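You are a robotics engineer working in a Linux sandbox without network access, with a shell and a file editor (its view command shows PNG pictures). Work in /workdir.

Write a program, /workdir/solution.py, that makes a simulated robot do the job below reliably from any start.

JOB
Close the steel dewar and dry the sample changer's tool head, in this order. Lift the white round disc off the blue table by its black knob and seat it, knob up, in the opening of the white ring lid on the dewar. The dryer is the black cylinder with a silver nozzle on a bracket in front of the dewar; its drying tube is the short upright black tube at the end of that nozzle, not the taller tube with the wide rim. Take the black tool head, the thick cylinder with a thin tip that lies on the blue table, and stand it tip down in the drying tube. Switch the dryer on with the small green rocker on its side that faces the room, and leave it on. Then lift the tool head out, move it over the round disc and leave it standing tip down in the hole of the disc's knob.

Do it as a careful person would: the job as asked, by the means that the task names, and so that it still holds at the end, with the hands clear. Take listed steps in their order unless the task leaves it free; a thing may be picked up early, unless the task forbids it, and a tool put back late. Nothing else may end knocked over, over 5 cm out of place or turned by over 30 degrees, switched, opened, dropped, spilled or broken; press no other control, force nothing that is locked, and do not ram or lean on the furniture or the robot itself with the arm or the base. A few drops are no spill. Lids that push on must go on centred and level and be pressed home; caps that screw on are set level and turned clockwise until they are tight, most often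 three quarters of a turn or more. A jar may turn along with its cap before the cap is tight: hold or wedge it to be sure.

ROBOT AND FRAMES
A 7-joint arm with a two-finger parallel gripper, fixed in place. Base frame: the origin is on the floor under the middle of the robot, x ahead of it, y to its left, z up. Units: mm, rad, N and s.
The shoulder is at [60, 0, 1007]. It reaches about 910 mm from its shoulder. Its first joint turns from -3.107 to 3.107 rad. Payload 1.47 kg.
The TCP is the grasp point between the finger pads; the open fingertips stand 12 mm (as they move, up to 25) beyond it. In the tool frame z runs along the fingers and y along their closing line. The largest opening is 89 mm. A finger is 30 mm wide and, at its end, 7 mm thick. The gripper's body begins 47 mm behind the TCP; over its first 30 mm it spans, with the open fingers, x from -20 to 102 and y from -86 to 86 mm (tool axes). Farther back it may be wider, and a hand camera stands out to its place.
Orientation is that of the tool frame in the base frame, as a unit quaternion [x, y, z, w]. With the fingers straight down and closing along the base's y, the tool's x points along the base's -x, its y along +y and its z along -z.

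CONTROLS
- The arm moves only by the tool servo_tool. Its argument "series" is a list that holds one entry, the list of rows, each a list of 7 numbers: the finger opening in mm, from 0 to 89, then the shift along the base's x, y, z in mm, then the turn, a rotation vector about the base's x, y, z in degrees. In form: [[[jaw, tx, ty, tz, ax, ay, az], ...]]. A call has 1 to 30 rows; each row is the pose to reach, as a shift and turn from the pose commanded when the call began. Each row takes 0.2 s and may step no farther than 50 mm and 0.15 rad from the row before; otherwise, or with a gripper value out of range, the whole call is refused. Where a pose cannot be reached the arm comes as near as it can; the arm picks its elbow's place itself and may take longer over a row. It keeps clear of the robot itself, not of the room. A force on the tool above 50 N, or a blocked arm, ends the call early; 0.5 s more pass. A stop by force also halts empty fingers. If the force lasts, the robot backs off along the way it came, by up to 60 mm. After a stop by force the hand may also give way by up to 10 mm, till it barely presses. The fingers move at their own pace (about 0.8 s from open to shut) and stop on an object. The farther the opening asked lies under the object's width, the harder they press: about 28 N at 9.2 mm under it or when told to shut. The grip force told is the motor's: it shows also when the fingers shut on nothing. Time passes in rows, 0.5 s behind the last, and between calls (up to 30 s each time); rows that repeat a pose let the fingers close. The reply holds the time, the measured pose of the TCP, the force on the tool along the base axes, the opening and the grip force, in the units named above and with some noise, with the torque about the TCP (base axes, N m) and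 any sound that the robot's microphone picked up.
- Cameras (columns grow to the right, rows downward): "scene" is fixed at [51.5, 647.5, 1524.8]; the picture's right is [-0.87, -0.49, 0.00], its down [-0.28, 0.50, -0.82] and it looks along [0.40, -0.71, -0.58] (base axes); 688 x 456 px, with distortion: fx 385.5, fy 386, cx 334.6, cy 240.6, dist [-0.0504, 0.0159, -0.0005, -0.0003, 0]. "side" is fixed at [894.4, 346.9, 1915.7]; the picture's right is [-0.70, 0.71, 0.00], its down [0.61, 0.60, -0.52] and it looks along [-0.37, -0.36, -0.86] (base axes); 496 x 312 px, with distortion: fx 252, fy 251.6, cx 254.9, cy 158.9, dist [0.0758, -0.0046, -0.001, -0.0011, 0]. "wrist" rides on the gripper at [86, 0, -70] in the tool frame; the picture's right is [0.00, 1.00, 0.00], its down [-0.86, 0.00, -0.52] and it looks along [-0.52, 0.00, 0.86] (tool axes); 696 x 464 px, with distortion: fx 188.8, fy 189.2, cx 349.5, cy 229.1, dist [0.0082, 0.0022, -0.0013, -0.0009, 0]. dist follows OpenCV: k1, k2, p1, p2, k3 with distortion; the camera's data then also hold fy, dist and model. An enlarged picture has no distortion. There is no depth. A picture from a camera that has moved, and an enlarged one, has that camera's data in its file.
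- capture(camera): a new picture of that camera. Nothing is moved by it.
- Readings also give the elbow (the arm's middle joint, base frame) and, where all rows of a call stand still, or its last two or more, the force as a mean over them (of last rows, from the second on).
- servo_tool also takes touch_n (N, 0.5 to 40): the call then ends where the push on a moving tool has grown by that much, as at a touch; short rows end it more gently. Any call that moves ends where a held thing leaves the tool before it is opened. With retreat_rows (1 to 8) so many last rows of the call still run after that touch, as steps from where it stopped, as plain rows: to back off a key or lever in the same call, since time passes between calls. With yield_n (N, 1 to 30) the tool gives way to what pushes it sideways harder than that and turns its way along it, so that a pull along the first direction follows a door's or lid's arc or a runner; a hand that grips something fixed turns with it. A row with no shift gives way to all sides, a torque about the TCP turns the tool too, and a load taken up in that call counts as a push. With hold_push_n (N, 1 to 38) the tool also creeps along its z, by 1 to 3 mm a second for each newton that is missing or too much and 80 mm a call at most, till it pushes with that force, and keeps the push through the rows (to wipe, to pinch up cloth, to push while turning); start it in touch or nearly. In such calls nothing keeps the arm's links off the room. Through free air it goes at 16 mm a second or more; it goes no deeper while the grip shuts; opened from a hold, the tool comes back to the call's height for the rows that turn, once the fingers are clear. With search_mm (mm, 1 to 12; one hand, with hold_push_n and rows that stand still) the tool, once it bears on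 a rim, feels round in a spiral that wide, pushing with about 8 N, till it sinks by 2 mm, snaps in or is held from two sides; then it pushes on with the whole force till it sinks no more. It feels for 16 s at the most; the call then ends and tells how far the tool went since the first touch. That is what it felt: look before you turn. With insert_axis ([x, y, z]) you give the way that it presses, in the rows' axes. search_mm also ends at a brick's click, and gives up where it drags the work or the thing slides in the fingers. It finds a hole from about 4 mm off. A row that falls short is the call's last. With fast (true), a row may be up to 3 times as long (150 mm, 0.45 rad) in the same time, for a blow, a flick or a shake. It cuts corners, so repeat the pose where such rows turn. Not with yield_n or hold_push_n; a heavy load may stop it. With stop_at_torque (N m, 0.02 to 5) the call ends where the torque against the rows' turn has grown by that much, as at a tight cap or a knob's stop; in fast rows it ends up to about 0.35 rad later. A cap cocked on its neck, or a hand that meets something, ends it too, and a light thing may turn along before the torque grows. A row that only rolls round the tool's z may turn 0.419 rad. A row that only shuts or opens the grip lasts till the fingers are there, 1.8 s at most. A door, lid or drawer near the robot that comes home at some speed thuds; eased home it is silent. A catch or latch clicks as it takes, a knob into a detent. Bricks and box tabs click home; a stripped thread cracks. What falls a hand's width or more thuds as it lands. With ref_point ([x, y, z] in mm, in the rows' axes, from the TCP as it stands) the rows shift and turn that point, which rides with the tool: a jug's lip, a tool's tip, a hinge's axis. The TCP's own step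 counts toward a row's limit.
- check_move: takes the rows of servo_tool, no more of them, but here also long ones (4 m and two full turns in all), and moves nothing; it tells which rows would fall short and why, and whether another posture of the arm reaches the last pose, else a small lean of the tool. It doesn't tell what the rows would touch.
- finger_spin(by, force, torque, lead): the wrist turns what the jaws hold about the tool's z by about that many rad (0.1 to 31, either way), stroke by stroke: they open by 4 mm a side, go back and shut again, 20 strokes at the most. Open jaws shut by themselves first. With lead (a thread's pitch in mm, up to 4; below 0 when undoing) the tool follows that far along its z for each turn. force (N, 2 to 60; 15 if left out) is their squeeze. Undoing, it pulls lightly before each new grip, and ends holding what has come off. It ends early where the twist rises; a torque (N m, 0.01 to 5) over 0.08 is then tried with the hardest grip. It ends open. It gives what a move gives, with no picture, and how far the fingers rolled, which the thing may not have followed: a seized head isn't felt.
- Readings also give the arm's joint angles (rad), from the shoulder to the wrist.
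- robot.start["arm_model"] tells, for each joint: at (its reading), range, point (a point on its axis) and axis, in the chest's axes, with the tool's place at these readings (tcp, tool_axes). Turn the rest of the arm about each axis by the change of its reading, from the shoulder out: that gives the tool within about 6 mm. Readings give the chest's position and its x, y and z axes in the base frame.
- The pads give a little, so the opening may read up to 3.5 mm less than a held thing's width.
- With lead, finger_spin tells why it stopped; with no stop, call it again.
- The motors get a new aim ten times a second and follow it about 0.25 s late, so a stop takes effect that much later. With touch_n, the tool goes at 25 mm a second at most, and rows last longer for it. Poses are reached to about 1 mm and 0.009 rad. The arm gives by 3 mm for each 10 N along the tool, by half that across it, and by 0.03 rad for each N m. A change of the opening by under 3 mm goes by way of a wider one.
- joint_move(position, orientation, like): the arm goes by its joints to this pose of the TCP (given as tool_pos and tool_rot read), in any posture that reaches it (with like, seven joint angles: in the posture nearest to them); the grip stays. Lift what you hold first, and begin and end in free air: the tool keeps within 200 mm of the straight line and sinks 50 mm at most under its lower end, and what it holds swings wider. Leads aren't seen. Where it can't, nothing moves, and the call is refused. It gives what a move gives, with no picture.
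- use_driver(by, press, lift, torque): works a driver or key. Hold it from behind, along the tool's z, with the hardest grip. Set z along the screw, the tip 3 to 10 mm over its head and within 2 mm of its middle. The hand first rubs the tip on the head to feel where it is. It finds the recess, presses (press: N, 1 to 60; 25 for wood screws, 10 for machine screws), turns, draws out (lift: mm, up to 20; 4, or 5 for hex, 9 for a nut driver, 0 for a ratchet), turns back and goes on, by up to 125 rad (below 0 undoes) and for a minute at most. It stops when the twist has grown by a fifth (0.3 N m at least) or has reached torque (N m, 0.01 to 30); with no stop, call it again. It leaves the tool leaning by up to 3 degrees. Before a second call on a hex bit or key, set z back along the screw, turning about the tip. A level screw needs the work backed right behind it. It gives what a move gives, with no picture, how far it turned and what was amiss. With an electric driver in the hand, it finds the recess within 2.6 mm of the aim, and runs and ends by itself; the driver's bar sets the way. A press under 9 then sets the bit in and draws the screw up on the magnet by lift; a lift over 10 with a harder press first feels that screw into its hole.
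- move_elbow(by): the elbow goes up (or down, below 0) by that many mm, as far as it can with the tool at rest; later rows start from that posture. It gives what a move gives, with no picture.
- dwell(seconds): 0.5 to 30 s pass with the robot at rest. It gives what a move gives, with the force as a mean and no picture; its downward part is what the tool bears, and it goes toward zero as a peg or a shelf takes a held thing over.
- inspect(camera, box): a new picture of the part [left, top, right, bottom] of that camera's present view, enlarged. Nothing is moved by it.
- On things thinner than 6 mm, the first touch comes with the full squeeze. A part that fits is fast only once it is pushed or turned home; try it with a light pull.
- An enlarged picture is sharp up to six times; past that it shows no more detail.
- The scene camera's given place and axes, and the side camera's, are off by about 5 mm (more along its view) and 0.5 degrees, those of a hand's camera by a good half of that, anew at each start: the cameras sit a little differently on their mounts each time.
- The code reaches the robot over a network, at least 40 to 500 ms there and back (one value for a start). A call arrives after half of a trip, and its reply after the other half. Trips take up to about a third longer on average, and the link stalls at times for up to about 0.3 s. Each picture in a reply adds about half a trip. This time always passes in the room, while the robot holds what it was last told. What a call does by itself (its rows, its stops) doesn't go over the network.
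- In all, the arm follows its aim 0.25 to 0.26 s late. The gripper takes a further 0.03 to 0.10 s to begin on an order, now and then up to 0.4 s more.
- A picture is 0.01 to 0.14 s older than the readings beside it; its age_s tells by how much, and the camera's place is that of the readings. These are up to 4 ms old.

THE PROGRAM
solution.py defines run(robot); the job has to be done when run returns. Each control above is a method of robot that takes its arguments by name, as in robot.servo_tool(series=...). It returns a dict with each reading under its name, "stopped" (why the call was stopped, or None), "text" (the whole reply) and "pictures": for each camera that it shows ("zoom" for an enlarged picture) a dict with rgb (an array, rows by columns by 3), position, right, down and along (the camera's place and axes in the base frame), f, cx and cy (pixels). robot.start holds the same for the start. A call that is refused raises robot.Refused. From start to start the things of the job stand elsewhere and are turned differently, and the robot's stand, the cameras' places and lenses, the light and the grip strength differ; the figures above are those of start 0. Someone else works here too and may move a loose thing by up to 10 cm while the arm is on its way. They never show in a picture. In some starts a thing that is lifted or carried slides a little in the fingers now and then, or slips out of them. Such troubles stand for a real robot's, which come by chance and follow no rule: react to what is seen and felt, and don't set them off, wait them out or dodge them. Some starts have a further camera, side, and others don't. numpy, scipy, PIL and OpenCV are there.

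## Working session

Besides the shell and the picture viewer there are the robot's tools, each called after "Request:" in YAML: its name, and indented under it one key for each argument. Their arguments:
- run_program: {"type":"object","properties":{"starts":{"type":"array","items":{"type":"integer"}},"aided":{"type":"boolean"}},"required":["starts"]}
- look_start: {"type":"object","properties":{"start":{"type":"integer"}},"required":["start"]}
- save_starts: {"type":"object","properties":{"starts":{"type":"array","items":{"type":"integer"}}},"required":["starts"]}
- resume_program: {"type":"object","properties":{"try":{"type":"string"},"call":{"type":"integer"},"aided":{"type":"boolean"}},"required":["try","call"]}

Start 0 reads:
t: 0.0
tool_pos: [234.8, -313.2, 1255.4]
tool_rot: [0.0, 1.0, 0.0, 0.0]
ft_force: [-0.2, 0.6, -0.5]
ft_torque: [0.03, 0.0, -0.01]
opening: 88.8
gripper_force: 0.1
joint angles: [-0.955, -0.202, -0.084, 1.398, -0.017, 1.946, 2.098]
elbow: [54.9, 3.8, 1301.2]
chest position: [-0.2, 0.0, 1007.1]
chest axes: [[1.0, -0.0002, 0.0], [0.0002, 1.0, 0.0], [0.0, 0.0, 1.0]]
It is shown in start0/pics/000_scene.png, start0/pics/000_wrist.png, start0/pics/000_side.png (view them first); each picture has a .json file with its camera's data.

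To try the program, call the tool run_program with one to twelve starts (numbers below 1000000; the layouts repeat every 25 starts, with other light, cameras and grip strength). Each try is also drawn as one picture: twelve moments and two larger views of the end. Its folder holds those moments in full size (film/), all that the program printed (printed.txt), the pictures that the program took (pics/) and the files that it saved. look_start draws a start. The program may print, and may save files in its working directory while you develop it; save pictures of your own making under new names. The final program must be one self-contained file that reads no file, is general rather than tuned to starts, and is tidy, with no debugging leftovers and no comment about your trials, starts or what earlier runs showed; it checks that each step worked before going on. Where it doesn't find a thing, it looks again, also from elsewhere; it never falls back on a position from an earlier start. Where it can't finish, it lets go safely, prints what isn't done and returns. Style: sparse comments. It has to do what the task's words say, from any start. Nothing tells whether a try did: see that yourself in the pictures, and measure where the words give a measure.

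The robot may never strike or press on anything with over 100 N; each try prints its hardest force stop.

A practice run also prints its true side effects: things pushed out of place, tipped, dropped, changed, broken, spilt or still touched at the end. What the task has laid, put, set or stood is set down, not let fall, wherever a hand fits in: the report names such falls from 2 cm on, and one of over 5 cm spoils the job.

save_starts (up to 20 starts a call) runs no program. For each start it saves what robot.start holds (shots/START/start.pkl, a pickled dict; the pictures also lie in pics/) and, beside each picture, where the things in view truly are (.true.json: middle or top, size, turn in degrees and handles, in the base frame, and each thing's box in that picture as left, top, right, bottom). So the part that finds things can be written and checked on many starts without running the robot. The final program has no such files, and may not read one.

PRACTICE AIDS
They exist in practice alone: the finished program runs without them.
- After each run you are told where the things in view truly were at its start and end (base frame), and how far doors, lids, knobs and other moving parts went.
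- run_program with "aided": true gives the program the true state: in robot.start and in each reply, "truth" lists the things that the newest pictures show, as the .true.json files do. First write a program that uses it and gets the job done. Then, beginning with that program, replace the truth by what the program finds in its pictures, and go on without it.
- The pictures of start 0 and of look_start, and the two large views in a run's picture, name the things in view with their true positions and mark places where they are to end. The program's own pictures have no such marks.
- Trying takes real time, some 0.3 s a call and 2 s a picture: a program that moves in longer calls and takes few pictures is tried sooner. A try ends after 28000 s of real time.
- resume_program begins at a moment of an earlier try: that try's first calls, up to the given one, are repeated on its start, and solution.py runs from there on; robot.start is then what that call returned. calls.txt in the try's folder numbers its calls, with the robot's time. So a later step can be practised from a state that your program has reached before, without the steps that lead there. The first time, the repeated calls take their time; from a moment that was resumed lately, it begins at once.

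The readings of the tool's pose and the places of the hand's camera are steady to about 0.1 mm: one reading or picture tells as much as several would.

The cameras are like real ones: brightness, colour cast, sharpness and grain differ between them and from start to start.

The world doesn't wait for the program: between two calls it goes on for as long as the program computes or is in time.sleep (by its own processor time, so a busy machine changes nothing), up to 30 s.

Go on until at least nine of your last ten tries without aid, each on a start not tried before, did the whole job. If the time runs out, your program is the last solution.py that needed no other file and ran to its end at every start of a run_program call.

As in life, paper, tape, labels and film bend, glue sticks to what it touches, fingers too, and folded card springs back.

```bash
cd /workdir && ls -laR . | head -50 && cat start0/pics/*.json && nproc && free -g && python3 -V
```

```text
.:
total 16
drwxr-xr-x  4 agent agent 4096 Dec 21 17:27 .
drwxr-xr-x 22 root  root  4096 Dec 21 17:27 ..
drwxr-xr-x  2 agent agent 4096 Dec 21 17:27 pics
drwxr-xr-x  3 agent agent 4096 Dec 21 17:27 start0

./pics:
total 8
drwxr-xr-x 2 agent agent 4096 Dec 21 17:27 .
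drwxr-xr-x 4 agent agent 4096 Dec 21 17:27 ..

./start0:
total 12
drwxr-xr-x 3 agent agent 4096 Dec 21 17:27 .
drwxr-xr-x 4 agent agent 4096 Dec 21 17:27 ..
drwxr-xr-x 2 agent agent 4096 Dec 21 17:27 pics

./start0/pics:
total 1024
drwxr-xr-x 2 agent agent   4096 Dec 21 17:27 .
drwxr-xr-x 3 agent agent   4096 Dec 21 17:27 ..
-rw-r--r-- 1 agent agent    272 Jan  1  1970 000_scene.json
-rw-r--r-- 1 agent agent 407684 Jan  1  1970 000_scene.png
-rw-r--r-- 1 agent agent    275 Jan  1  1970 000_side.json
-rw-r--r-- 1 agent agent 232092 Jan  1  1970 000_side.png
-rw-r--r-- 1 agent agent    273 Jan  1  1970 000_wrist.json
-rw-r--r-- 1 agent agent 383725 Jan  1  1970 000_wrist.png
{"position": [51.5, 647.5, 1524.8], "right": [-0.87, -0.4931, 0.0], "down": [-0.284, 0.501, -0.8175], "along": [0.4031, -0.7112, -0.5759], "f": 385.5, "cx": 334.6, "cy": 240.6, "fy": 386.0, "dist": [-0.0504, 0.0159, -0.0005, -0.0003, 0], "model": "radial", "age_s": 0.034}{"position": [894.4, 346.9, 1915.7], "right": [-0.7046, 0.7096, 0.0], "down": [0.6071, 0.6029, -0.5177], "along": [-0.3674, -0.3648, -0.8556], "f": 252.0, "cx": 254.9, "cy": 158.9, "fy": 251.6, "dist": [0.0758, -0.0046, -0.001, -0.0011, 0], "model": "radial", "age_s": 0.043}{"position": [148.3, -313.2, 1325.7], "right": [-0.0004, 1.0, 0.0002], "down": [0.8557, 0.0002, 0.5175], "along": [0.5175, 0.0005, -0.8557], "f": 188.8, "cx": 349.5, "cy": 229.1, "fy": 189.2, "dist": [0.0082, 0.0022, -0.0013, -0.0009, 0], "model": "radial", "age_s": 0.027}2
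               total        used        free      shared  buff/cache   available
Mem:               3           0           3           0           0           3
Swap:              0           0           0
Python 3.13.15
```

View /workdir/start0/pics/000_scene.png

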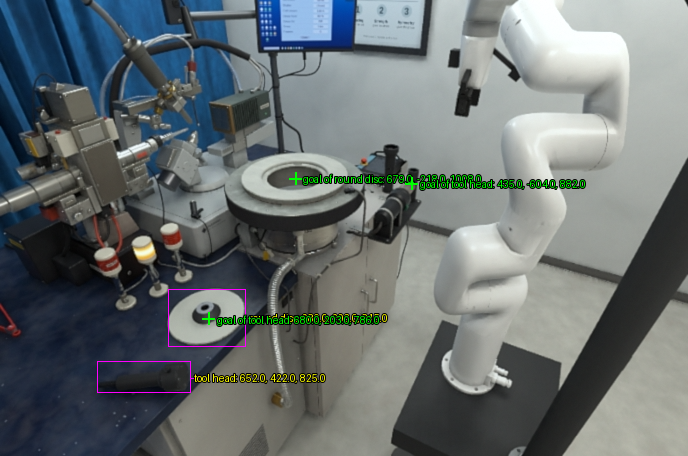

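View /workdir/start0/pics/000_wrist.png

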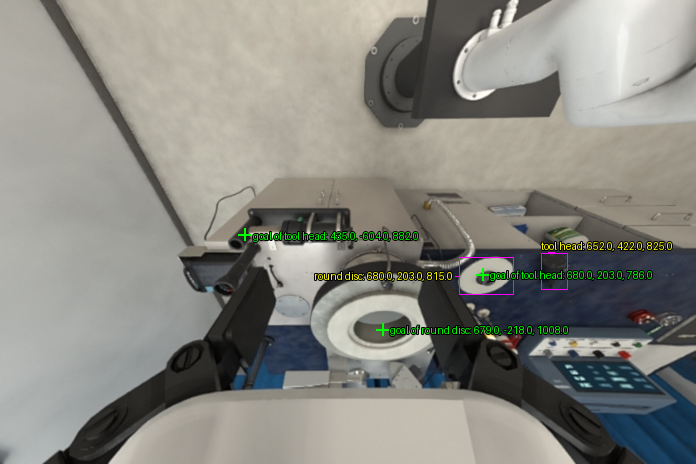

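View /workdir/start0/pics/000_side.png

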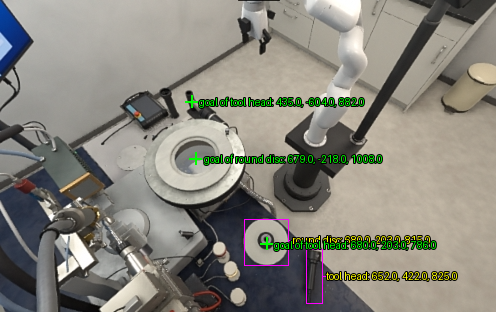

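Request:
save_starts:
  starts: [0,1,2,3,4,5,6,7,8,9,10,11,12,13,14,15,16,17,18,19]

```text
shots/0: start.pkl, pics/000_scene.true.json, pics/000_wrist.true.json, pics/000_side.true.json
shots/1: start.pkl, pics/000_scene.true.json, pics/000_wrist.true.json, pics/000_side.true.json
shots/2: start.pkl, pics/000_scene.true.json, pics/000_wrist.true.json, pics/000_side.true.json
shots/3: start.pkl, pics/000_scene.true.json, pics/000_wrist.true.json, pics/000_side.true.json
shots/4: start.pkl, pics/000_scene.true.json, pics/000_wrist.true.json, pics/000_side.true.json
shots/5: start.pkl, pics/000_scene.true.json, pics/000_wrist.true.json, pics/000_side.true.json
shots/6: start.pkl, pics/000_scene.true.json, pics/000_wrist.true.json, pics/000_side.true.json
shots/7: start.pkl, pics/000_scene.true.json, pics/000_wrist.true.json, pics/000_side.true.json
shots/8: start.pkl, pics/000_scene.true.json, pics/000_wrist.true.json, pics/000_side.true.json
shots/9: start.pkl, pics/000_scene.true.json, pics/000_wrist.true.json, pics/000_side.true.json
shots/10: start.pkl, pics/000_scene.true.json, pics/000_wrist.true.json, pics/000_side.true.json
shots/11: start.pkl, pics/000_scene.true.json, pics/000_wrist.true.json, pics/000_side.true.json
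shots/12: start.pkl, pics/000_scene.true.json, pics/000_wrist.true.json, pics/000_side.true.json
shots/13: start.pkl, pics/000_scene.true.json, pics/000_wrist.true.json, pics/000_side.true.json
shots/14: start.pkl, pics/000_scene.true.json, pics/000_wrist.true.json, pics/000_side.true.json
shots/15: start.pkl, pics/000_scene.true.json, pics/000_wrist.true.json, pics/000_side.true.json
shots/16: start.pkl, pics/000_scene.true.json, pics/000_wrist.true.json, pics/000_side.true.json
shots/17: start.pkl, pics/000_scene.true.json, pics/000_wrist.true.json, pics/000_side.true.json
shots/18: start.pkl, pics/000_scene.true.json, pics/000_wrist.true.json, pics/000_side.true.json
shots/19: start.pkl, pics/000_scene.true.json, pics/000_wrist.true.json, pics/000_side.true.json
```

```bash
cd /workdir && ls -R shots | head -40; cat shots/0/pics/*.true.json
```

```text
shots:
0
1
10
11
12
13
14
15
16
17
18
19
2
3
4
5
6
7
8
9

shots/0:
pics
start.pkl

shots/0/pics:
000_scene.json
000_scene.png
000_scene.true.json
000_side.json
000_side.png
000_side.true.json
000_wrist.json
000_wrist.png
000_wrist.true.json

shots/1:
pics
start.pkl
{"time_s": 0.0, "things": [{"name": "round disc", "centre": [680.0, 203.0, 815.0], "size": [190.0, 190.0, 31.0], "yaw": 91.0, "tilt": 0, "foot_top_z": [800.0, 831.0], "box": [168, 289, 245, 346]}, {"name": "ring lid seat", "top": [679.0, -218.0, 1008.0], "size": [192.0, 192.0], "yaw": -90.0}, {"name": "tool head", "centre": [652.0, 422.0, 825.0], "size": [66.0, 57.0, 185.0], "yaw": -90.0, "tilt": 83, "foot_top_z": [776.0, 873.0], "box": [97, 361, 190, 392]}, {"name": "drying tube", "top": [435.0, -604.0, 882.0], "size": [29.0, 29.0], "yaw": -90.0}, {"name": "disc port", "top": [680.0, 203.0, 786.0], "size": [21.0, 21.0], "yaw": 91.0}]}{"time_s": 0.0, "things":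 [{"name": "round disc", "centre": [680.0, 203.0, 815.0], "size": [190.0, 190.0, 31.0], "yaw": 91.0, "tilt": 0, "foot_top_z": [800.0, 831.0], "box": [244, 219, 288, 265]}, {"name": "ring lid seat", "top": [679.0, -218.0, 1008.0], "size": [192.0, 192.0], "yaw": -90.0}, {"name": "tool head", "centre": [652.0, 422.0, 825.0], "size": [66.0, 57.0, 185.0], "yaw": -90.0, "tilt": 83, "foot_top_z": [776.0, 873.0], "box": [306, 249, 322, 303]}, {"name": "drying tube", "top": [435.0, -604.0, 882.0], "size": [29.0, 29.0], "yaw": -90.0}, {"name": "disc port", "top": [680.0, 203.0, 786.0], "size": [21.0, 21.0], "yaw": 91.0}]}{"time_s": 0.0, "things": [{"name": "round disc", "centre": [680.0, 203.0, 815.0], "size": [190.0, 190.0, 31.0], "yaw": 91.0, "tilt": 0, "foot_top_z": [800.0, 831.0], "box": [459, 257, 513, 294]}, {"name": "ring lid seat", "top": [679.0, -218.0, 1008.0], "size": [192.0, 192.0], "yaw": -90.0}, {"name": "tool head", "centre": [652.0, 422.0, 825.0], "size": [66.0, 57.0, 185.0], "yaw": -90.0, "tilt": 83, "foot_top_z": [776.0, 873.0], "box": [541, 253, 567, 289]}, {"name": "drying tube", "top": [435.0, -604.0, 882.0], "size": [29.0, 29.0], "yaw": -90.0}, {"name": "disc port", "top": [680.0, 203.0, 786.0], "size": [21.0, 21.0], "yaw": 91.0}]}
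```

Request:
save_starts:
  starts: [20,21,22,23,24,25,26,27,28,29,30,31,32,33,34,35,36,37,38,39]

```text
shots/20: start.pkl, pics/000_scene.true.json, pics/000_wrist.true.json, pics/000_side.true.json
shots/21: start.pkl, pics/000_scene.true.json, pics/000_wrist.true.json, pics/000_side.true.json
shots/22: start.pkl, pics/000_scene.true.json, pics/000_wrist.true.json, pics/000_side.true.json
shots/23: start.pkl, pics/000_scene.true.json, pics/000_wrist.true.json, pics/000_side.true.json
shots/24: start.pkl, pics/000_scene.true.json, pics/000_wrist.true.json, pics/000_side.true.json
shots/25: start.pkl, pics/000_scene.true.json, pics/000_wrist.true.json, pics/000_side.true.json
shots/26: start.pkl, pics/000_scene.true.json, pics/000_wrist.true.json, pics/000_side.true.json
shots/27: start.pkl, pics/000_scene.true.json, pics/000_wrist.true.json, pics/000_side.true.json
shots/28: start.pkl, pics/000_scene.true.json, pics/000_wrist.true.json, pics/000_side.true.json
shots/29: start.pkl, pics/000_scene.true.json, pics/000_wrist.true.json, pics/000_side.true.json
shots/30: start.pkl, pics/000_scene.true.json, pics/000_wrist.true.json, pics/000_side.true.json
shots/31: start.pkl, pics/000_scene.true.json, pics/000_wrist.true.json, pics/000_side.true.json
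shots/32: start.pkl, pics/000_scene.true.json, pics/000_wrist.true.json, pics/000_side.true.json
shots/33: start.pkl, pics/000_scene.true.json, pics/000_wrist.true.json, pics/000_side.true.json
shots/34: start.pkl, pics/000_scene.true.json, pics/000_wrist.true.json, pics/000_side.true.json
shots/35: start.pkl, pics/000_scene.true.json, pics/000_wrist.true.json, pics/000_side.true.json
shots/36: start.pkl, pics/000_scene.true.json, pics/000_wrist.true.json, pics/000_side.true.json
shots/37: start.pkl, pics/000_scene.true.json, pics/000_wrist.true.json, pics/000_side.true.json
shots/38: start.pkl, pics/000_scene.true.json, pics/000_wrist.true.json, pics/000_side.true.json
shots/39: start.pkl, pics/000_scene.true.json, pics/000_wrist.true.json, pics/000_side.true.json
```

```bash
cd /workdir && cat > tools_list.py <<'E'
import pickle,json,glob,os
import numpy as np
s=pickle.load(open('shots/0/start.pkl','rb'))
for k,v in s.items():
    if k!='pictures': print(k,':',v)
print({k:(list(v.keys())) for k,v in s['pictures'].items()})
for i in range(40):
    if not os.path.exists(f'shots/{i}'): continue
    s=pickle.load(open(f'shots/{i}/start.pkl','rb'))
    th={}
    for f in glob.glob(f'shots/{i}/pics/*.true.json'):
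        for t in json.load(open(f))['things']: th[t['name']]=t
    print(i,list(s['pictures']),s['tool_pos'],s['tool_rot'],s['chest position'] if 'chest position' in s else None, s['pictures']['scene']['position'])
    print('    ',' | '.join(f"{n[:9]} {t.get('centre',t.get('top'))} {t['yaw']} {t.get('tilt','')}" for n,t in th.items()))
E
python3 tools_list.py
```

```text
stopped : None
text : t: 0.0
tool_pos: [234.8, -313.2, 1255.4]
tool_rot: [0.0, 1.0, 0.0, 0.0]
ft_force: [-0.2, 0.6, -0.5]
ft_torque: [0.03, 0.0, -0.01]
opening: 88.8
gripper_force: 0.1
joint angles: [-0.955, -0.202, -0.084, 1.398, -0.017, 1.946, 2.098]
elbow: [54.9, 3.8, 1301.2]
chest position: [-0.2, 0.0, 1007.1]
chest axes: [[1.0, -0.0002, 0.0], [0.0002, 1.0, 0.0], [0.0, 0.0, 1.0]]
t : 0.0
tool_pos : [234.8, -313.2, 1255.4]
tool_rot : [0.0, 1.0, 0.0, 0.0]
ft_force : [-0.2, 0.6, -0.5]
ft_torque : [0.03, 0.0, -0.01]
opening : 88.8
gripper_force : 0.1
joint angles : [-0.955, -0.202, -0.084, 1.398, -0.017, 1.946, 2.098]
elbow : [54.9, 3.8, 1301.2]
chest position : [-0.2, 0.0, 1007.1]
chest axes : [[1.0, -0.0002, 0.0], [0.0002, 1.0, 0.0], [0.0, 0.0, 1.0]]
arm_model : {'at': [-0.95504, -0.20298, -0.08412, 1.39766, -0.0171, 1.94639, 2.09771], 'range': [[-3.05433, 3.05433], [-2.02458, 2.05949], [-3.05433, 3.05433], [-0.05236, 3.15905], [-3.05433, 3.05433], [-1.65806, 3.10669], [-3.05433, 3.05433]], 'point': [[60.0, 0.0, 0.0], [60.0, 0.0, 0.0], [25.9, 48.2, 287.0], [51.9, 3.8, 297.5], [196.6, -247.8, 495.2], [196.6, -247.8, 495.2], [234.9, -313.4, 398.2]], 'axis': [[0.0, 0.0, 1.0], [0.8163, 0.5776, 0.0], [-0.1164, 0.1645, 0.9795], [0.861, 0.5084, 0.0169], [0.4677, -0.8043, 0.3666], [0.8643, 0.503, 0.001], [0.0008, 0.0007, -1.0]], 'slides': [False, False, False, False, False, False, False], 'tcp': [235.0, -313.3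, 248.4], 'tool_axes': [[-1.0, -0.0001, -0.0008], [-0.0001, 1.0, 0.0007], [0.0008, 0.0007, -1.0]]}
{'scene': ['position', 'right', 'down', 'along', 'f', 'cx', 'cy', 'fy', 'dist', 'model', 'age_s', 'rgb'], 'wrist': ['position', 'right', 'down', 'along', 'f', 'cx', 'cy', 'fy', 'dist', 'model', 'age_s', 'rgb'], 'side': ['position', 'right', 'down', 'along', 'f', 'cx', 'cy', 'fy', 'dist', 'model', 'age_s', 'rgb']}
0 ['scene', 'wrist', 'side'] [234.8, -313.2, 1255.4] [0.0, 1.0, 0.0, 0.0] [-0.2, 0.0, 1007.1] [  51.5  647.5 1524.8]
     round dis [680.0, 203.0, 815.0] 91.0 0 | ring lid  [679.0, -218.0, 1008.0] -90.0  | tool head [652.0, 422.0, 825.0] -90.0 83 | drying tu [435.0, -604.0, 882.0] -90.0  | disc port [680.0, 203.0, 786.0] 91.0 
1 ['scene', 'wrist', 'side'] [320.3, -288.0, 1223.1] [0.0, 1.0, 0.0, 0.0] [-0.1, 0.1, 1006.9] [  51.1  647.3 1364.8]
     round dis [692.0, 152.0, 815.0] -105.0 0 | ring lid  [679.0, -168.0, 1008.0] -90.0  | tool head [652.0, 472.0, 825.0] -90.0 83 | drying tu [435.0, -553.0, 882.0] -90.0  | disc port [692.0, 152.0, 786.0] -105.0  | ring lid [679.0, -168.0, 1005.0] -90.0 0
2 ['scene', 'wrist', 'side'] [470.0, -37.1, 1197.7] [-0.001, 1.0, 0.0, 0.0] [-0.2, -0.0, 1007.0] [ 399.1  498.5 1523.7]Traceback (most recent call last):
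  File "/workdir/tools_list.py", line 14, in <module>
    print('    ',' | '.join(f"{n[:9]} {t.get('centre',t.get('top'))} {t['yaw']} {t.get('tilt','')}" for n,t in th.items()))
                 ~~~~~~~~~~^^^^^^^^^^^^^^^^^^^^^^^^^^^^^^^^^^^^^^^^^^^^^^^^^^^^^^^^^^^^^^^^^^^^^^^^^^^^^^^^^^^^^^^^^^^^^^^
  File "/workdir/tools_list.py", line 14, in <genexpr>
    print('    ',' | '.join(f"{n[:9]} {t.get('centre',t.get('top'))} {t['yaw']} {t.get('tilt','')}" for n,t in th.items()))
                                                                      ~^^^^^^^
KeyError: 'yaw'
```

```bash
cd /workdir && cat > tools_list.py <<'E'
import pickle,json,glob,os
import numpy as np
allth={}
for i in range(40):
    if not os.path.exists(f'shots/{i}'): continue
    s=pickle.load(open(f'shots/{i}/start.pkl','rb'))
    th={}
    for f in glob.glob(f'shots/{i}/pics/*.true.json'):
        for t in json.load(open(f))['things']: th[t['name']]=t; allth[t['name']]=(i,t)
    I=lambda v:[int(x) for x in v]
    print(i,len(s['pictures']),I(s['tool_pos']),I(s['chest position'])[2], I(s['pictures']['scene']['position']),' | '.join(f"{n[:4]} {I(th[n].get('centre',th[n].get('top')))} {th[n].get('yaw')}" for n in ['round disc','ring lid seat','tool head','drying tube'] if n in th))
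for k,v in allth.items(): print(v)
E
python3 tools_list.py
```

```text
0 3 [234, -313, 1255] 1007 [51, 647, 1524] roun [680, 203, 815] 91.0 | ring [679, -218, 1008] -90.0 | tool [652, 422, 825] -90.0 | dryi [435, -604, 882] -90.0
1 3 [320, -288, 1223] 1006 [51, 647, 1364] roun [692, 152, 815] -105.0 | ring [679, -168, 1008] -90.0 | tool [652, 472, 825] -90.0 | dryi [435, -553, 882] -90.0
2 3 [470, -37, 1197] 1007 [399, 498, 1523] roun [288, 515, 815] -36.0 | ring [528, 291, 1008] -45.0 | tool [56, 724, 825] -45.0 | dryi [628, -154, 882] -45.0
3 3 [294, 126, 1320] 1007 [50, 500, 1523] roun [284, 557, 815] -121.0 | ring [493, 326, 1008] -45.0 | tool [21, 760, 825] -45.0 | dryi [593, -119, 882] -45.0
4 3 [379, 98, 1228] 1007 [399, 498, 1523] roun [242, 647, 815] -149.0 | ring [528, 362, 1008] -45.0 | tool [56, 795, 825] -45.0 | dryi [628, -84, 882] -45.0
5 3 [148, 284, 1288] 1007 [398, 648, 1524] roun [332, 603, 815] 52.0 | ring [528, 362, 1008] -45.0 | tool [56, 795, 825] -45.0 | dryi [628, -84, 882] -45.0
6 3 [283, 149, 1286] 1006 [52, 650, 1523] roun [284, 627, 815] -123.0 | ring [563, 326, 1008] -45.0 | tool [91, 760, 825] -45.0 | dryi [664, -119, 882] -45.0
7 3 [338, 225, 1223] 1007 [52, -499, 1524] roun [615, 272, 815] 84.0 | ring [629, -168, 1008] -90.0 | tool [602, 472, 825] -90.0 | dryi [385, -554, 882] -90.0
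8 3 [61, -314, 1292] 1006 [401, 497, 1524] roun [478, 50, 815] 24.0 | ring [479, -318, 1008] -90.0 | tool [452, 322, 825] -90.0 | dryi [235, -704, 882] -90.0
9 3 [117, 373, 1221] 1006 [399, 499, 1523] roun [271, 550, 815] 157.0 | ring [528, 291, 1008] -45.0 | tool [56, 724, 825] -45.0 | dryi [628, -154, 882] -45.0
10 3 [231, -222, 1307] 1007 [53, -499, 1365] roun [679, 184, 815] 111.0 | ring [679, -168, 1008] -90.0 | tool [652, 472, 825] -90.0 | dryi [435, -553, 882] -90.0
11 3 [399, 11, 1251] 1007 [220, 647, 1524] roun [647, 237, 815] -177.0 | ring [629, -168, 1008] -90.0 | tool [602, 472, 825] -90.0 | dryi [385, -554, 882] -90.0
12 3 [235, -312, 1257] 1007 [52, 498, 1365] roun [677, 153, 815] -31.0 | ring [679, -218, 1008] -90.0 | tool [652, 422, 825] -90.0 | dryi [435, -604, 882] -90.0
13 3 [273, -293, 1247] 1006 [52, 498, 1524] roun [605, 170, 815] -171.0 | ring [629, -218, 1008] -90.0 | tool [602, 422, 825] -90.0 | dryi [385, -604, 882] -90.0
14 3 [389, -44, 1263] 1007 [51, 649, 1523] roun [244, 559, 815] 22.0 | ring [528, 291, 1008] -45.0 | tool [56, 724, 825] -45.0 | dryi [628, -154, 882] -45.0
15 3 [316, 50, 1278] 1007 [400, -497, 1365] roun [219, 515, 815] -140.0 | ring [493, 255, 1008] -45.0 | tool [21, 689, 825] -45.0 | dryi [593, -190, 882] -45.0
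16 3 [304, 100, 1266] 1007 [50, 649, 1523] roun [266, 649, 815] 132.0 | ring [528, 362, 1008] -45.0 | tool [56, 795, 825] -45.0 | dryi [628, -84, 882] -45.0
17 3 [320, -224, 1256] 1007 [51, 497, 1524] roun [641, 151, 815] -13.0 | ring [629, -168, 1008] -90.0 | tool [602, 472, 825] -90.0 | dryi [385, -554, 882] -90.0
18 3 [284, 146, 1275] 1007 [52, 650, 1521] roun [225, 636, 815] -118.0 | ring [528, 362, 1008] -45.0 | tool [56, 795, 825] -45.0 | dryi [628, -84, 882] -45.0
19 3 [352, -171, 1256] 1007 [221, 647, 1524] roun [451, 119, 815] 174.0 | ring [429, -268, 1008] -90.0 | tool [402, 372, 825] -90.0 | dryi [185, -654, 882] -90.0
20 3 [316, 225, 1286] 1007 [51, 499, 1523] roun [395, 528, 815] -51.0 | ring [599, 291, 1008] -45.0 | tool [127, 725, 825] -45.0 | dryi [699, -154, 882] -45.0
21 3 [315, 54, 1318] 1007 [50, 647, 1524] roun [642, 160, 815] 176.0 | ring [629, -218, 1008] -90.0 | tool [602, 422, 825] -90.0 | dryi [385, -604, 882] -90.0
22 3 [295, 124, 1301] 1006 [398, -497, 1365] roun [255, 583, 815] -31.0 | ring [528, 291, 1008] -45.0 | tool [56, 724, 825] -45.0 | dryi [628, -154, 882] -45.0
23 3 [315, -57, 1307] 1006 [51, 647, 1524] roun [684, 252, 815] -8.0 | ring [679, -168, 1008] -90.0 | tool [652, 472, 825] -90.0 | dryi [435, -554, 882] -90.0
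24 3 [390, 113, 1242] 1007 [52, 498, 1365] roun [612, 239, 815] -111.0 | ring [629, -168, 1008] -90.0 | tool [602, 472, 825] -90.0 | dryi [385, -554, 882] -90.0
25 3 [302, -105, 1305] 1007 [52, 498, 1365] roun [680, 203, 815] 91.0 | ring [679, -218, 1008] -90.0 | tool [652, 422, 825] -90.0 | dryi [435, -603, 882] -90.0
26 3 [283, 149, 1296] 1006 [221, 647, 1364] roun [693, 152, 815] -105.0 | ring [679, -168, 1008] -90.0 | tool [652, 472, 825] -90.0 | dryi [435, -554, 882] -90.0
27 3 [214, 327, 1267] 1006 [398, 498, 1523] roun [288, 515, 815] -36.0 | ring [528, 291, 1008] -45.0 | tool [56, 724, 825] -45.0 | dryi [628, -154, 882] -45.0
28 3 [141, 394, 1197] 1007 [219, 498, 1523] roun [284, 557, 815] -121.0 | ring [493, 326, 1008] -45.0 | tool [21, 760, 825] -45.0 | dryi [593, -119, 882] -45.0
29 3 [369, 226, 1197] 1006 [399, 499, 1523] roun [242, 647, 815] -149.0 | ring [528, 362, 1008] -45.0 | tool [56, 795, 825] -45.0 | dryi [628, -84, 882] -45.0
30 3 [318, -29, 1300] 1006 [398, 647, 1524] roun [332, 603, 815] 52.0 | ring [528, 362, 1008] -45.0 | tool [56, 795, 825] -45.0 | dryi [628, -84, 882] -45.0
31 3 [214, 327, 1283] 1006 [399, 498, 1523] roun [284, 627, 815] -123.0 | ring [563, 326, 1008] -45.0 | tool [91, 760, 825] -45.0 | dryi [664, -119, 882] -45.0
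32 3 [288, -139, 1311] 1007 [52, 499, 1524] roun [615, 272, 815] 84.0 | ring [629, -168, 1008] -90.0 | tool [602, 472, 825] -90.0 | dryi [385, -553, 882] -90.0
33 3 [132, -291, 1296] 1007 [220, 647, 1524] roun [478, 50, 815] 24.0 | ring [479, -318, 1008] -90.0 | tool [452, 322, 825] -90.0 | dryi [235, -704, 882] -90.0
34 3 [389, 47, 1235] 1007 [399, 498, 1523] roun [271, 550, 815] 157.0 | ring [528, 291, 1008] -45.0 | tool [56, 724, 825] -45.0 | dryi [628, -154, 882] -45.0
35 3 [383, 258, 1197] 1007 [52, -498, 1364] roun [679, 184, 815] 111.0 | ring [679, -168, 1008] -90.0 | tool [652, 472, 825] -90.0 | dryi [435, -554, 882] -90.0
36 3 [318, -38, 1284] 1006 [223, 494, 1518] roun [647, 237, 815] -177.0 | ring [629, -168, 1008] -90.0 | tool [602, 472, 825] -90.0 | dryi [385, -554, 882] -90.0
37 3 [263, -283, 1257] 1007 [402, 648, 1524] roun [677, 153, 815] -31.0 | ring [679, -218, 1008] -90.0 | tool [652, 422, 825] -90.0 | dryi [435, -603, 882] -90.0
38 3 [320, -190, 1230] 1006 [51, 497, 1364] roun [605, 170, 815] -171.0 | ring [629, -218, 1008] -90.0 | tool [602, 422, 825] -90.0 | dryi [385, -604, 882] -90.0
39 3 [308, 84, 1295] 1007 [399, -496, 1365] roun [244, 559, 815] 22.0 | ring [528, 291, 1008] -45.0 | tool [56, 724, 825] -45.0 | dryi [628, -154, 882] -45.0
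(39, {'name': 'round disc', 'centre': [244.0, 559.0, 815.0], 'size': [190.0, 190.0, 31.0], 'yaw': 22.0, 'tilt': 0, 'foot_top_z': [800.0, 831.0], 'box': [318, 233, 357, 256]})
(39, {'name': 'ring lid seat', 'top': [528.0, 291.0, 1008.0], 'size': [192.0, 192.0], 'yaw': -45.0})
(39, {'name': 'tool head', 'centre': [56.0, 724.0, 825.0], 'size': [66.0, 57.0, 185.0], 'yaw': -45.0, 'tilt': 83, 'foot_top_z': [776.0, 873.0], 'box': [289, 213, 316, 232]})
(39, {'name': 'drying tube', 'top': [628.0, -154.0, 882.0], 'size': [29.0, 29.0], 'yaw': -45.0})
(39, {'name': 'disc port', 'top': [244.0, 559.0, 786.0], 'size': [21.0, 21.0], 'yaw': 22.0})
(39, {'name': 'ring lid', 'centre': [528.0, 291.0, 1005.0], 'size': [316.0, 316.0, 26.0], 'yaw': -45.0, 'tilt': 0, 'foot_top_z': [992.0, 1018.0], 'box': [377, 205, 505, 265]})
(39, {'name': 'dryer switch', 'centre': [491.0, -71.0, 863.0], 'handles': [[489.0, -73.0, 862.0]], 'moves': 'turns', 'axis': [0.71, -0.71, 0.0], 'pivot': [492.0, -70.0, 863.0], 'now': 12.0, 'shut_open': [12.0, -12.0], 'box': [423, 379, 429, 389]})
(29, {'name': 'green sample puck', 'centre': [546.0, 437.0, 862.0], 'size': [67.0, 67.0, 25.0], 'yaw': -45.0, 'tilt': 0, 'foot_top_z': [850.0, 875.0], 'box': [223, 359, 252, 388]})
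(29, {'name': 'blue sample puck', 'centre': [600.0, 340.0, 862.0], 'size': [67.0, 67.0, 25.0], 'yaw': -45.0, 'tilt': 0, 'foot_top_z': [850.0, 875.0], 'box': [169, 334, 210, 374]})
(28, {'name': 'yellow cable tag', 'centre': [374.0, 448.0, 825.0], 'moves': 'turns', 'axis': [0.09, -1.0, 0.0], 'pivot': [374.0, 446.0, 840.0], 'now': 0.0, 'shut_open': [-70.0, 70.0]})
(19, {'name': 'small spot lamp', 'centre': [648.0, -66.0, 943.0], 'size': [62.0, 43.0, 48.0], 'yaw': -90.0, 'tilt': 0, 'foot_top_z': [918.0, 967.0], 'box': [334, 186, 344, 204]})
(28, {'name': 'cream cable tag', 'centre': [369.0, 435.0, 834.0], 'moves': 'turns', 'axis': [0.09, -1.0, 0.0], 'pivot': [368.0, 440.0, 846.0], 'now': -0.0, 'shut_open': [-70.0, 70.0]})
(29, {'name': 'white sample pin', 'centre': [597.0, 361.0, 881.0], 'size': [12.0, 12.0, 18.0], 'yaw': -45.0, 'tilt': 0, 'foot_top_z': [872.0, 890.0], 'box': [190, 359, 198, 366]})
(29, {'name': 'blue sample pin', 'centre': [561.0, 422.0, 881.0], 'size': [12.0, 12.0, 18.0], 'yaw': -45.0, 'tilt': 0, 'foot_top_z': [872.0, 890.0], 'box': [227, 374, 234, 382]})
(29, {'name': 'green sample pin', 'centre': [619.0, 350.0, 881.0], 'size': [12.0, 12.0, 18.0], 'yaw': -45.0, 'tilt': 0, 'foot_top_z': [872.0, 890.0], 'box': [177, 361, 184, 368]})
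```

```bash
cd /workdir && mkdir -p v && cat > montage.py <<'E'
import sys,cv2,numpy as np
def montage(files,out,cols=2,scale=1.0):
    ims=[cv2.imread(f) if isinstance(f,str) else f for f in files]
    ims=[cv2.resize(i,None,fx=scale,fy=scale,interpolation=cv2.INTER_AREA if scale<1 else cv2.INTER_CUBIC) for i in ims]
    h=max(i.shape[0] for i in ims); w=max(i.shape[1] for i in ims)
    rows=(len(ims)+cols-1)//cols
    M=np.zeros((rows*h,cols*w,3),np.uint8)
    for k,i in enumerate(ims):
        M[k//cols*h:k//cols*h+i.shape[0],k%cols*w:k%cols*w+i.shape[1]]=i
    cv2.imwrite(out,M)
if __name__=='__main__':
    montage(sys.argv[4:],sys.argv[1],int(sys.argv[2]),float(sys.argv[3]))
E
python3 montage.py v/m1.png 3 0.9 shots/{1,2,7,8,15,39}/pics/000_scene.png; python3 montage.py v/m2.png 3 0.9 shots/{1,2,7,8,29,39}/pics/000_wrist.png; cat shots/39/pics/000_scene.true.json
```

```text
{"time_s": 0.0, "things": [{"name": "round disc", "centre": [244.0, 559.0, 815.0], "size": [190.0, 190.0, 31.0], "yaw": 22.0, "tilt": 0, "foot_top_z": [800.0, 831.0], "box": [318, 233, 357, 256]}, {"name": "ring lid seat", "top": [528.0, 291.0, 1008.0], "size": [192.0, 192.0], "yaw": -45.0}, {"name": "tool head", "centre": [56.0, 724.0, 825.0], "size": [66.0, 57.0, 185.0], "yaw": -45.0, "tilt": 83, "foot_top_z": [776.0, 873.0], "box": [289, 213, 316, 232]}, {"name": "drying tube", "top": [628.0, -154.0, 882.0], "size": [29.0, 29.0], "yaw": -45.0}, {"name": "dryer switch", "centre": [491.0, -71.0, 863.0], "handles": [[489.0, -73.0, 862.0]], "moves": "turns", "axis": [0.71, -0.71, 0.0], "pivot": [492.0, -70.0, 863.0], "now": 12.0, "shut_open": [12.0, -12.0], "box": [423, 379, 429, 389]}, {"name": "disc port", "top": [244.0, 559.0, 786.0], "size": [21.0, 21.0], "yaw": 22.0}, {"name": "ring lid",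 "centre": [528.0, 291.0, 1005.0], "size": [316.0, 316.0, 26.0], "yaw": -45.0, "tilt": 0, "foot_top_z": [992.0, 1018.0], "box": [377, 205, 505, 265]}]}
```

View /workdir/v/m1.png

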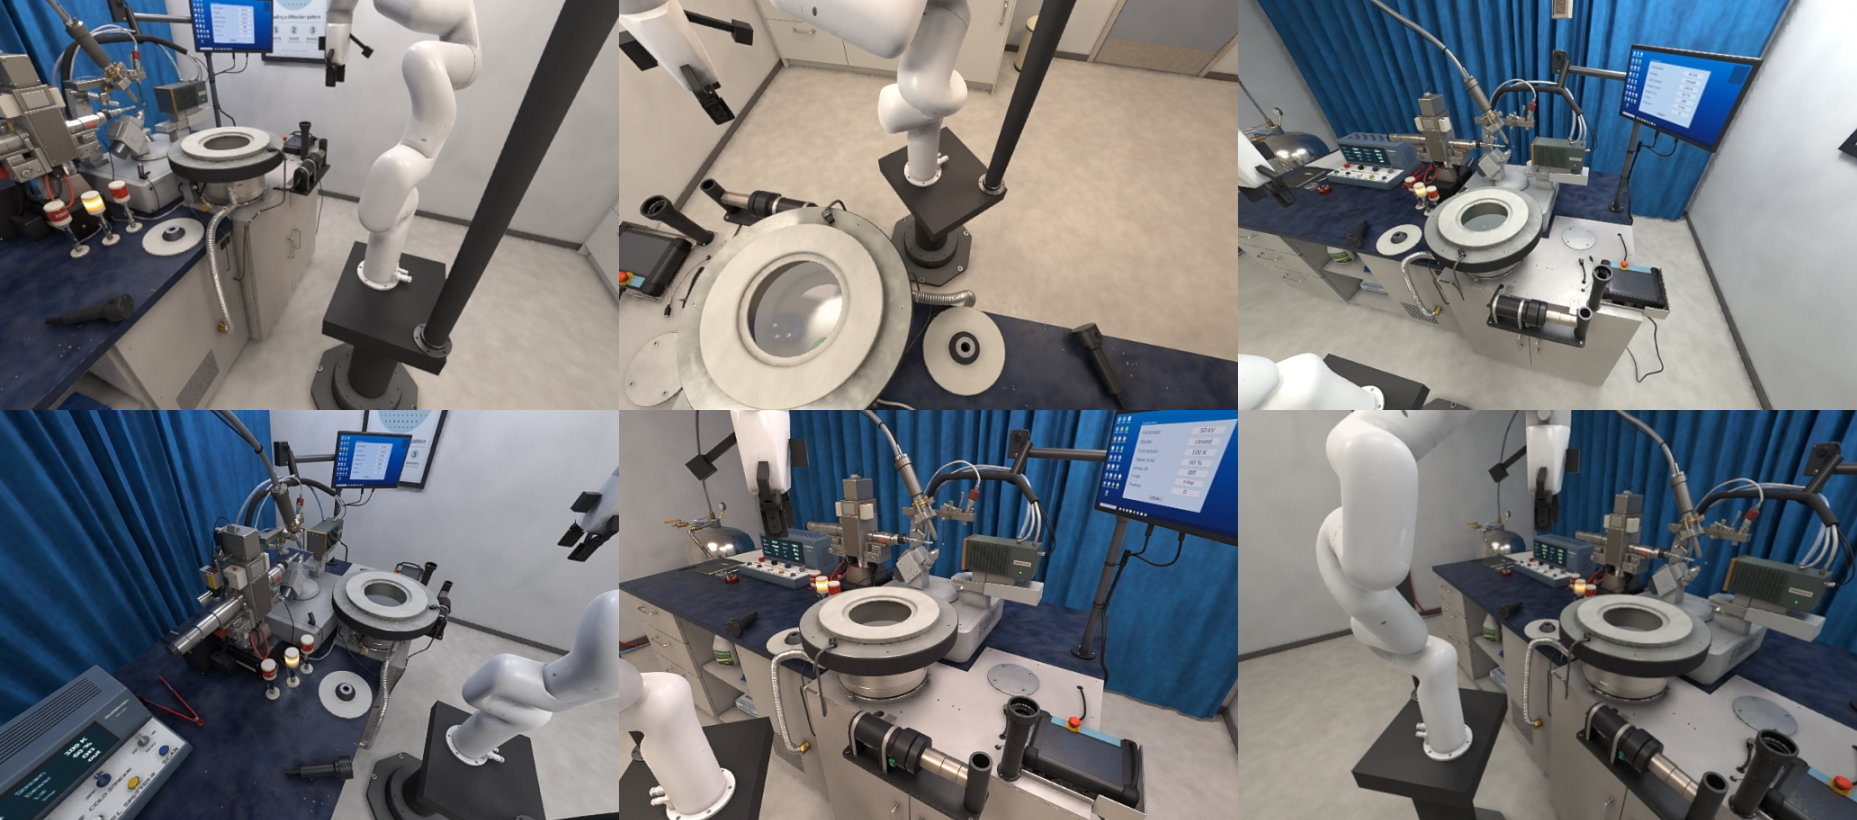

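View /workdir/v/m2.png

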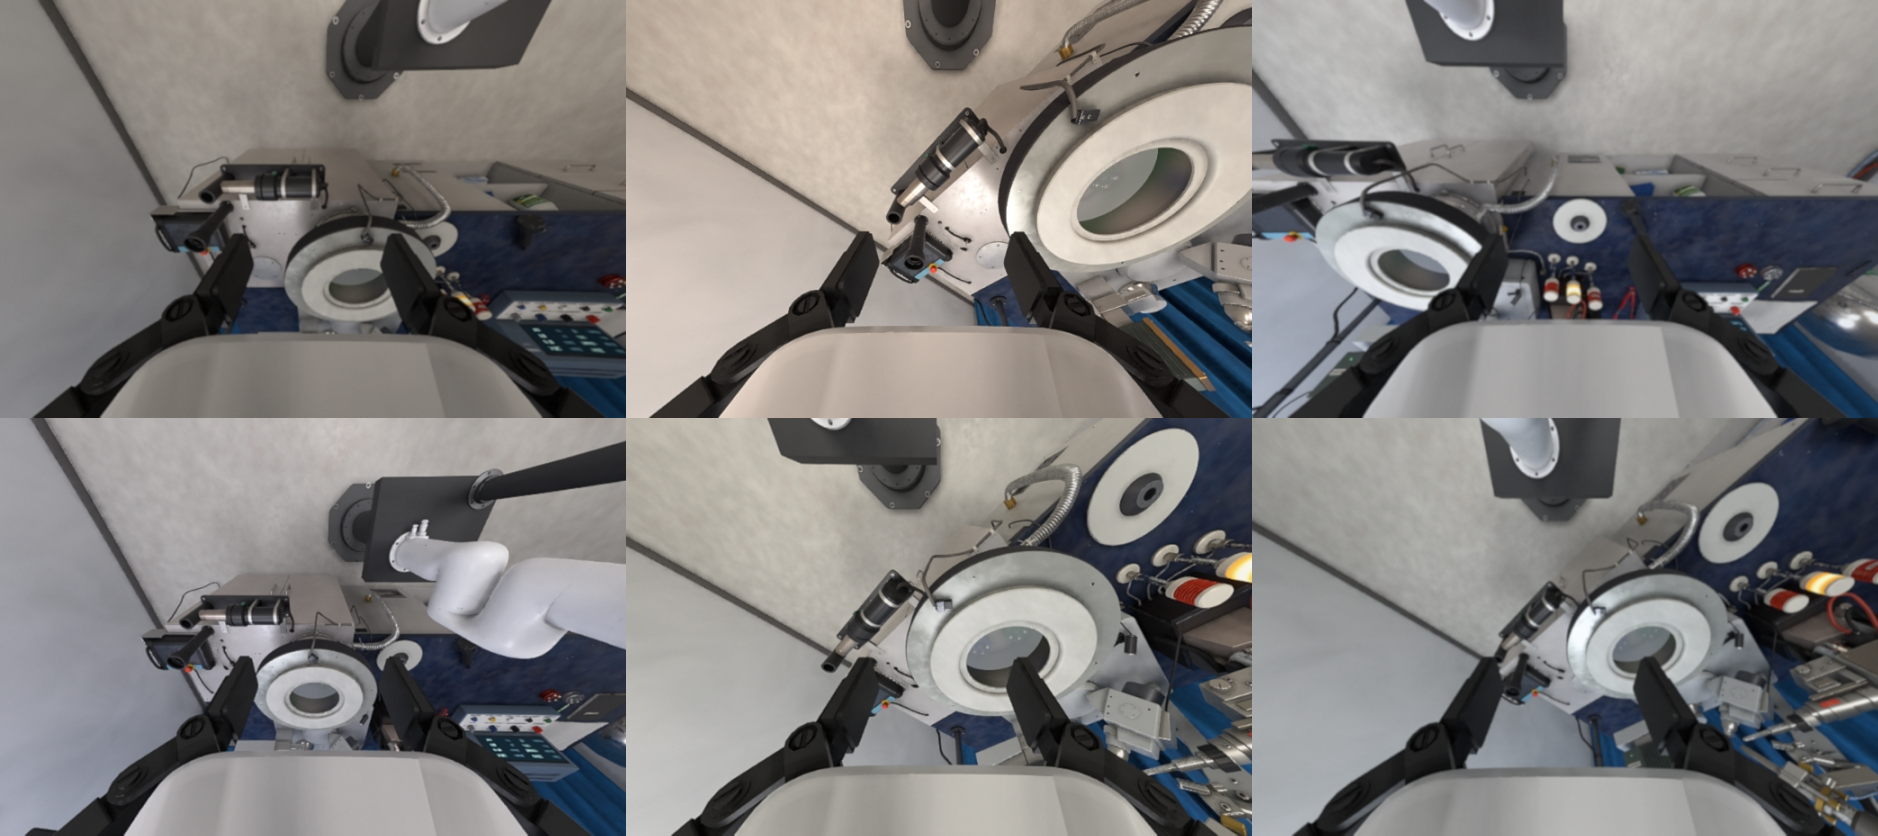

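```bash
cd /workdir && cat > solution.py <<'E'
import numpy as np, cv2, json
def proj(c,p):
    d=np.array(p,float)-np.array(c['position'])
    x,y,z=d@np.array(c['right']),d@np.array(c['down']),d@np.array(c['along'])
    x/=z;y/=z
    k=c.get('dist',[0]*5); r=x*x+y*y; s=1+k[0]*r+k[1]*r*r
    return np.array([c['cx']+c['f']*x*s,c['cy']+c.get('fy',c['f'])*y*s]),z
def run(robot):
    s=robot.start
    print(json.dumps(s['truth']))
    tr=s['truth']
    th={t['name']:t for t in tr}
    c=s['pictures']['scene']
    for n,size in [('tool head',150),('round disc',130),('drying tube',130),('dryer switch',60),('dryer switch',200),('ring lid seat',200)]:
        if n not in th: continue
        p=th[n].get('centre',th[n].get('top'))
        uv,z=proj(c,p)
        r=size*c['f']/z
        box=[max(0,uv[0]-r),max(0,uv[1]-r*.75),min(687,uv[0]+r),min(455,uv[1]+r*.75)]
        try:
            o=robot.inspect(camera='scene',box=[int(b) for b in box])
            z=o['pictures']['zoom']
            print(n,box,z['rgb'].shape,{k:v for k,v in z.items() if k!='rgb'}, o['text'])
        except robot.Refused as e: print('refused',e)
E
```

```text
(no output)
```

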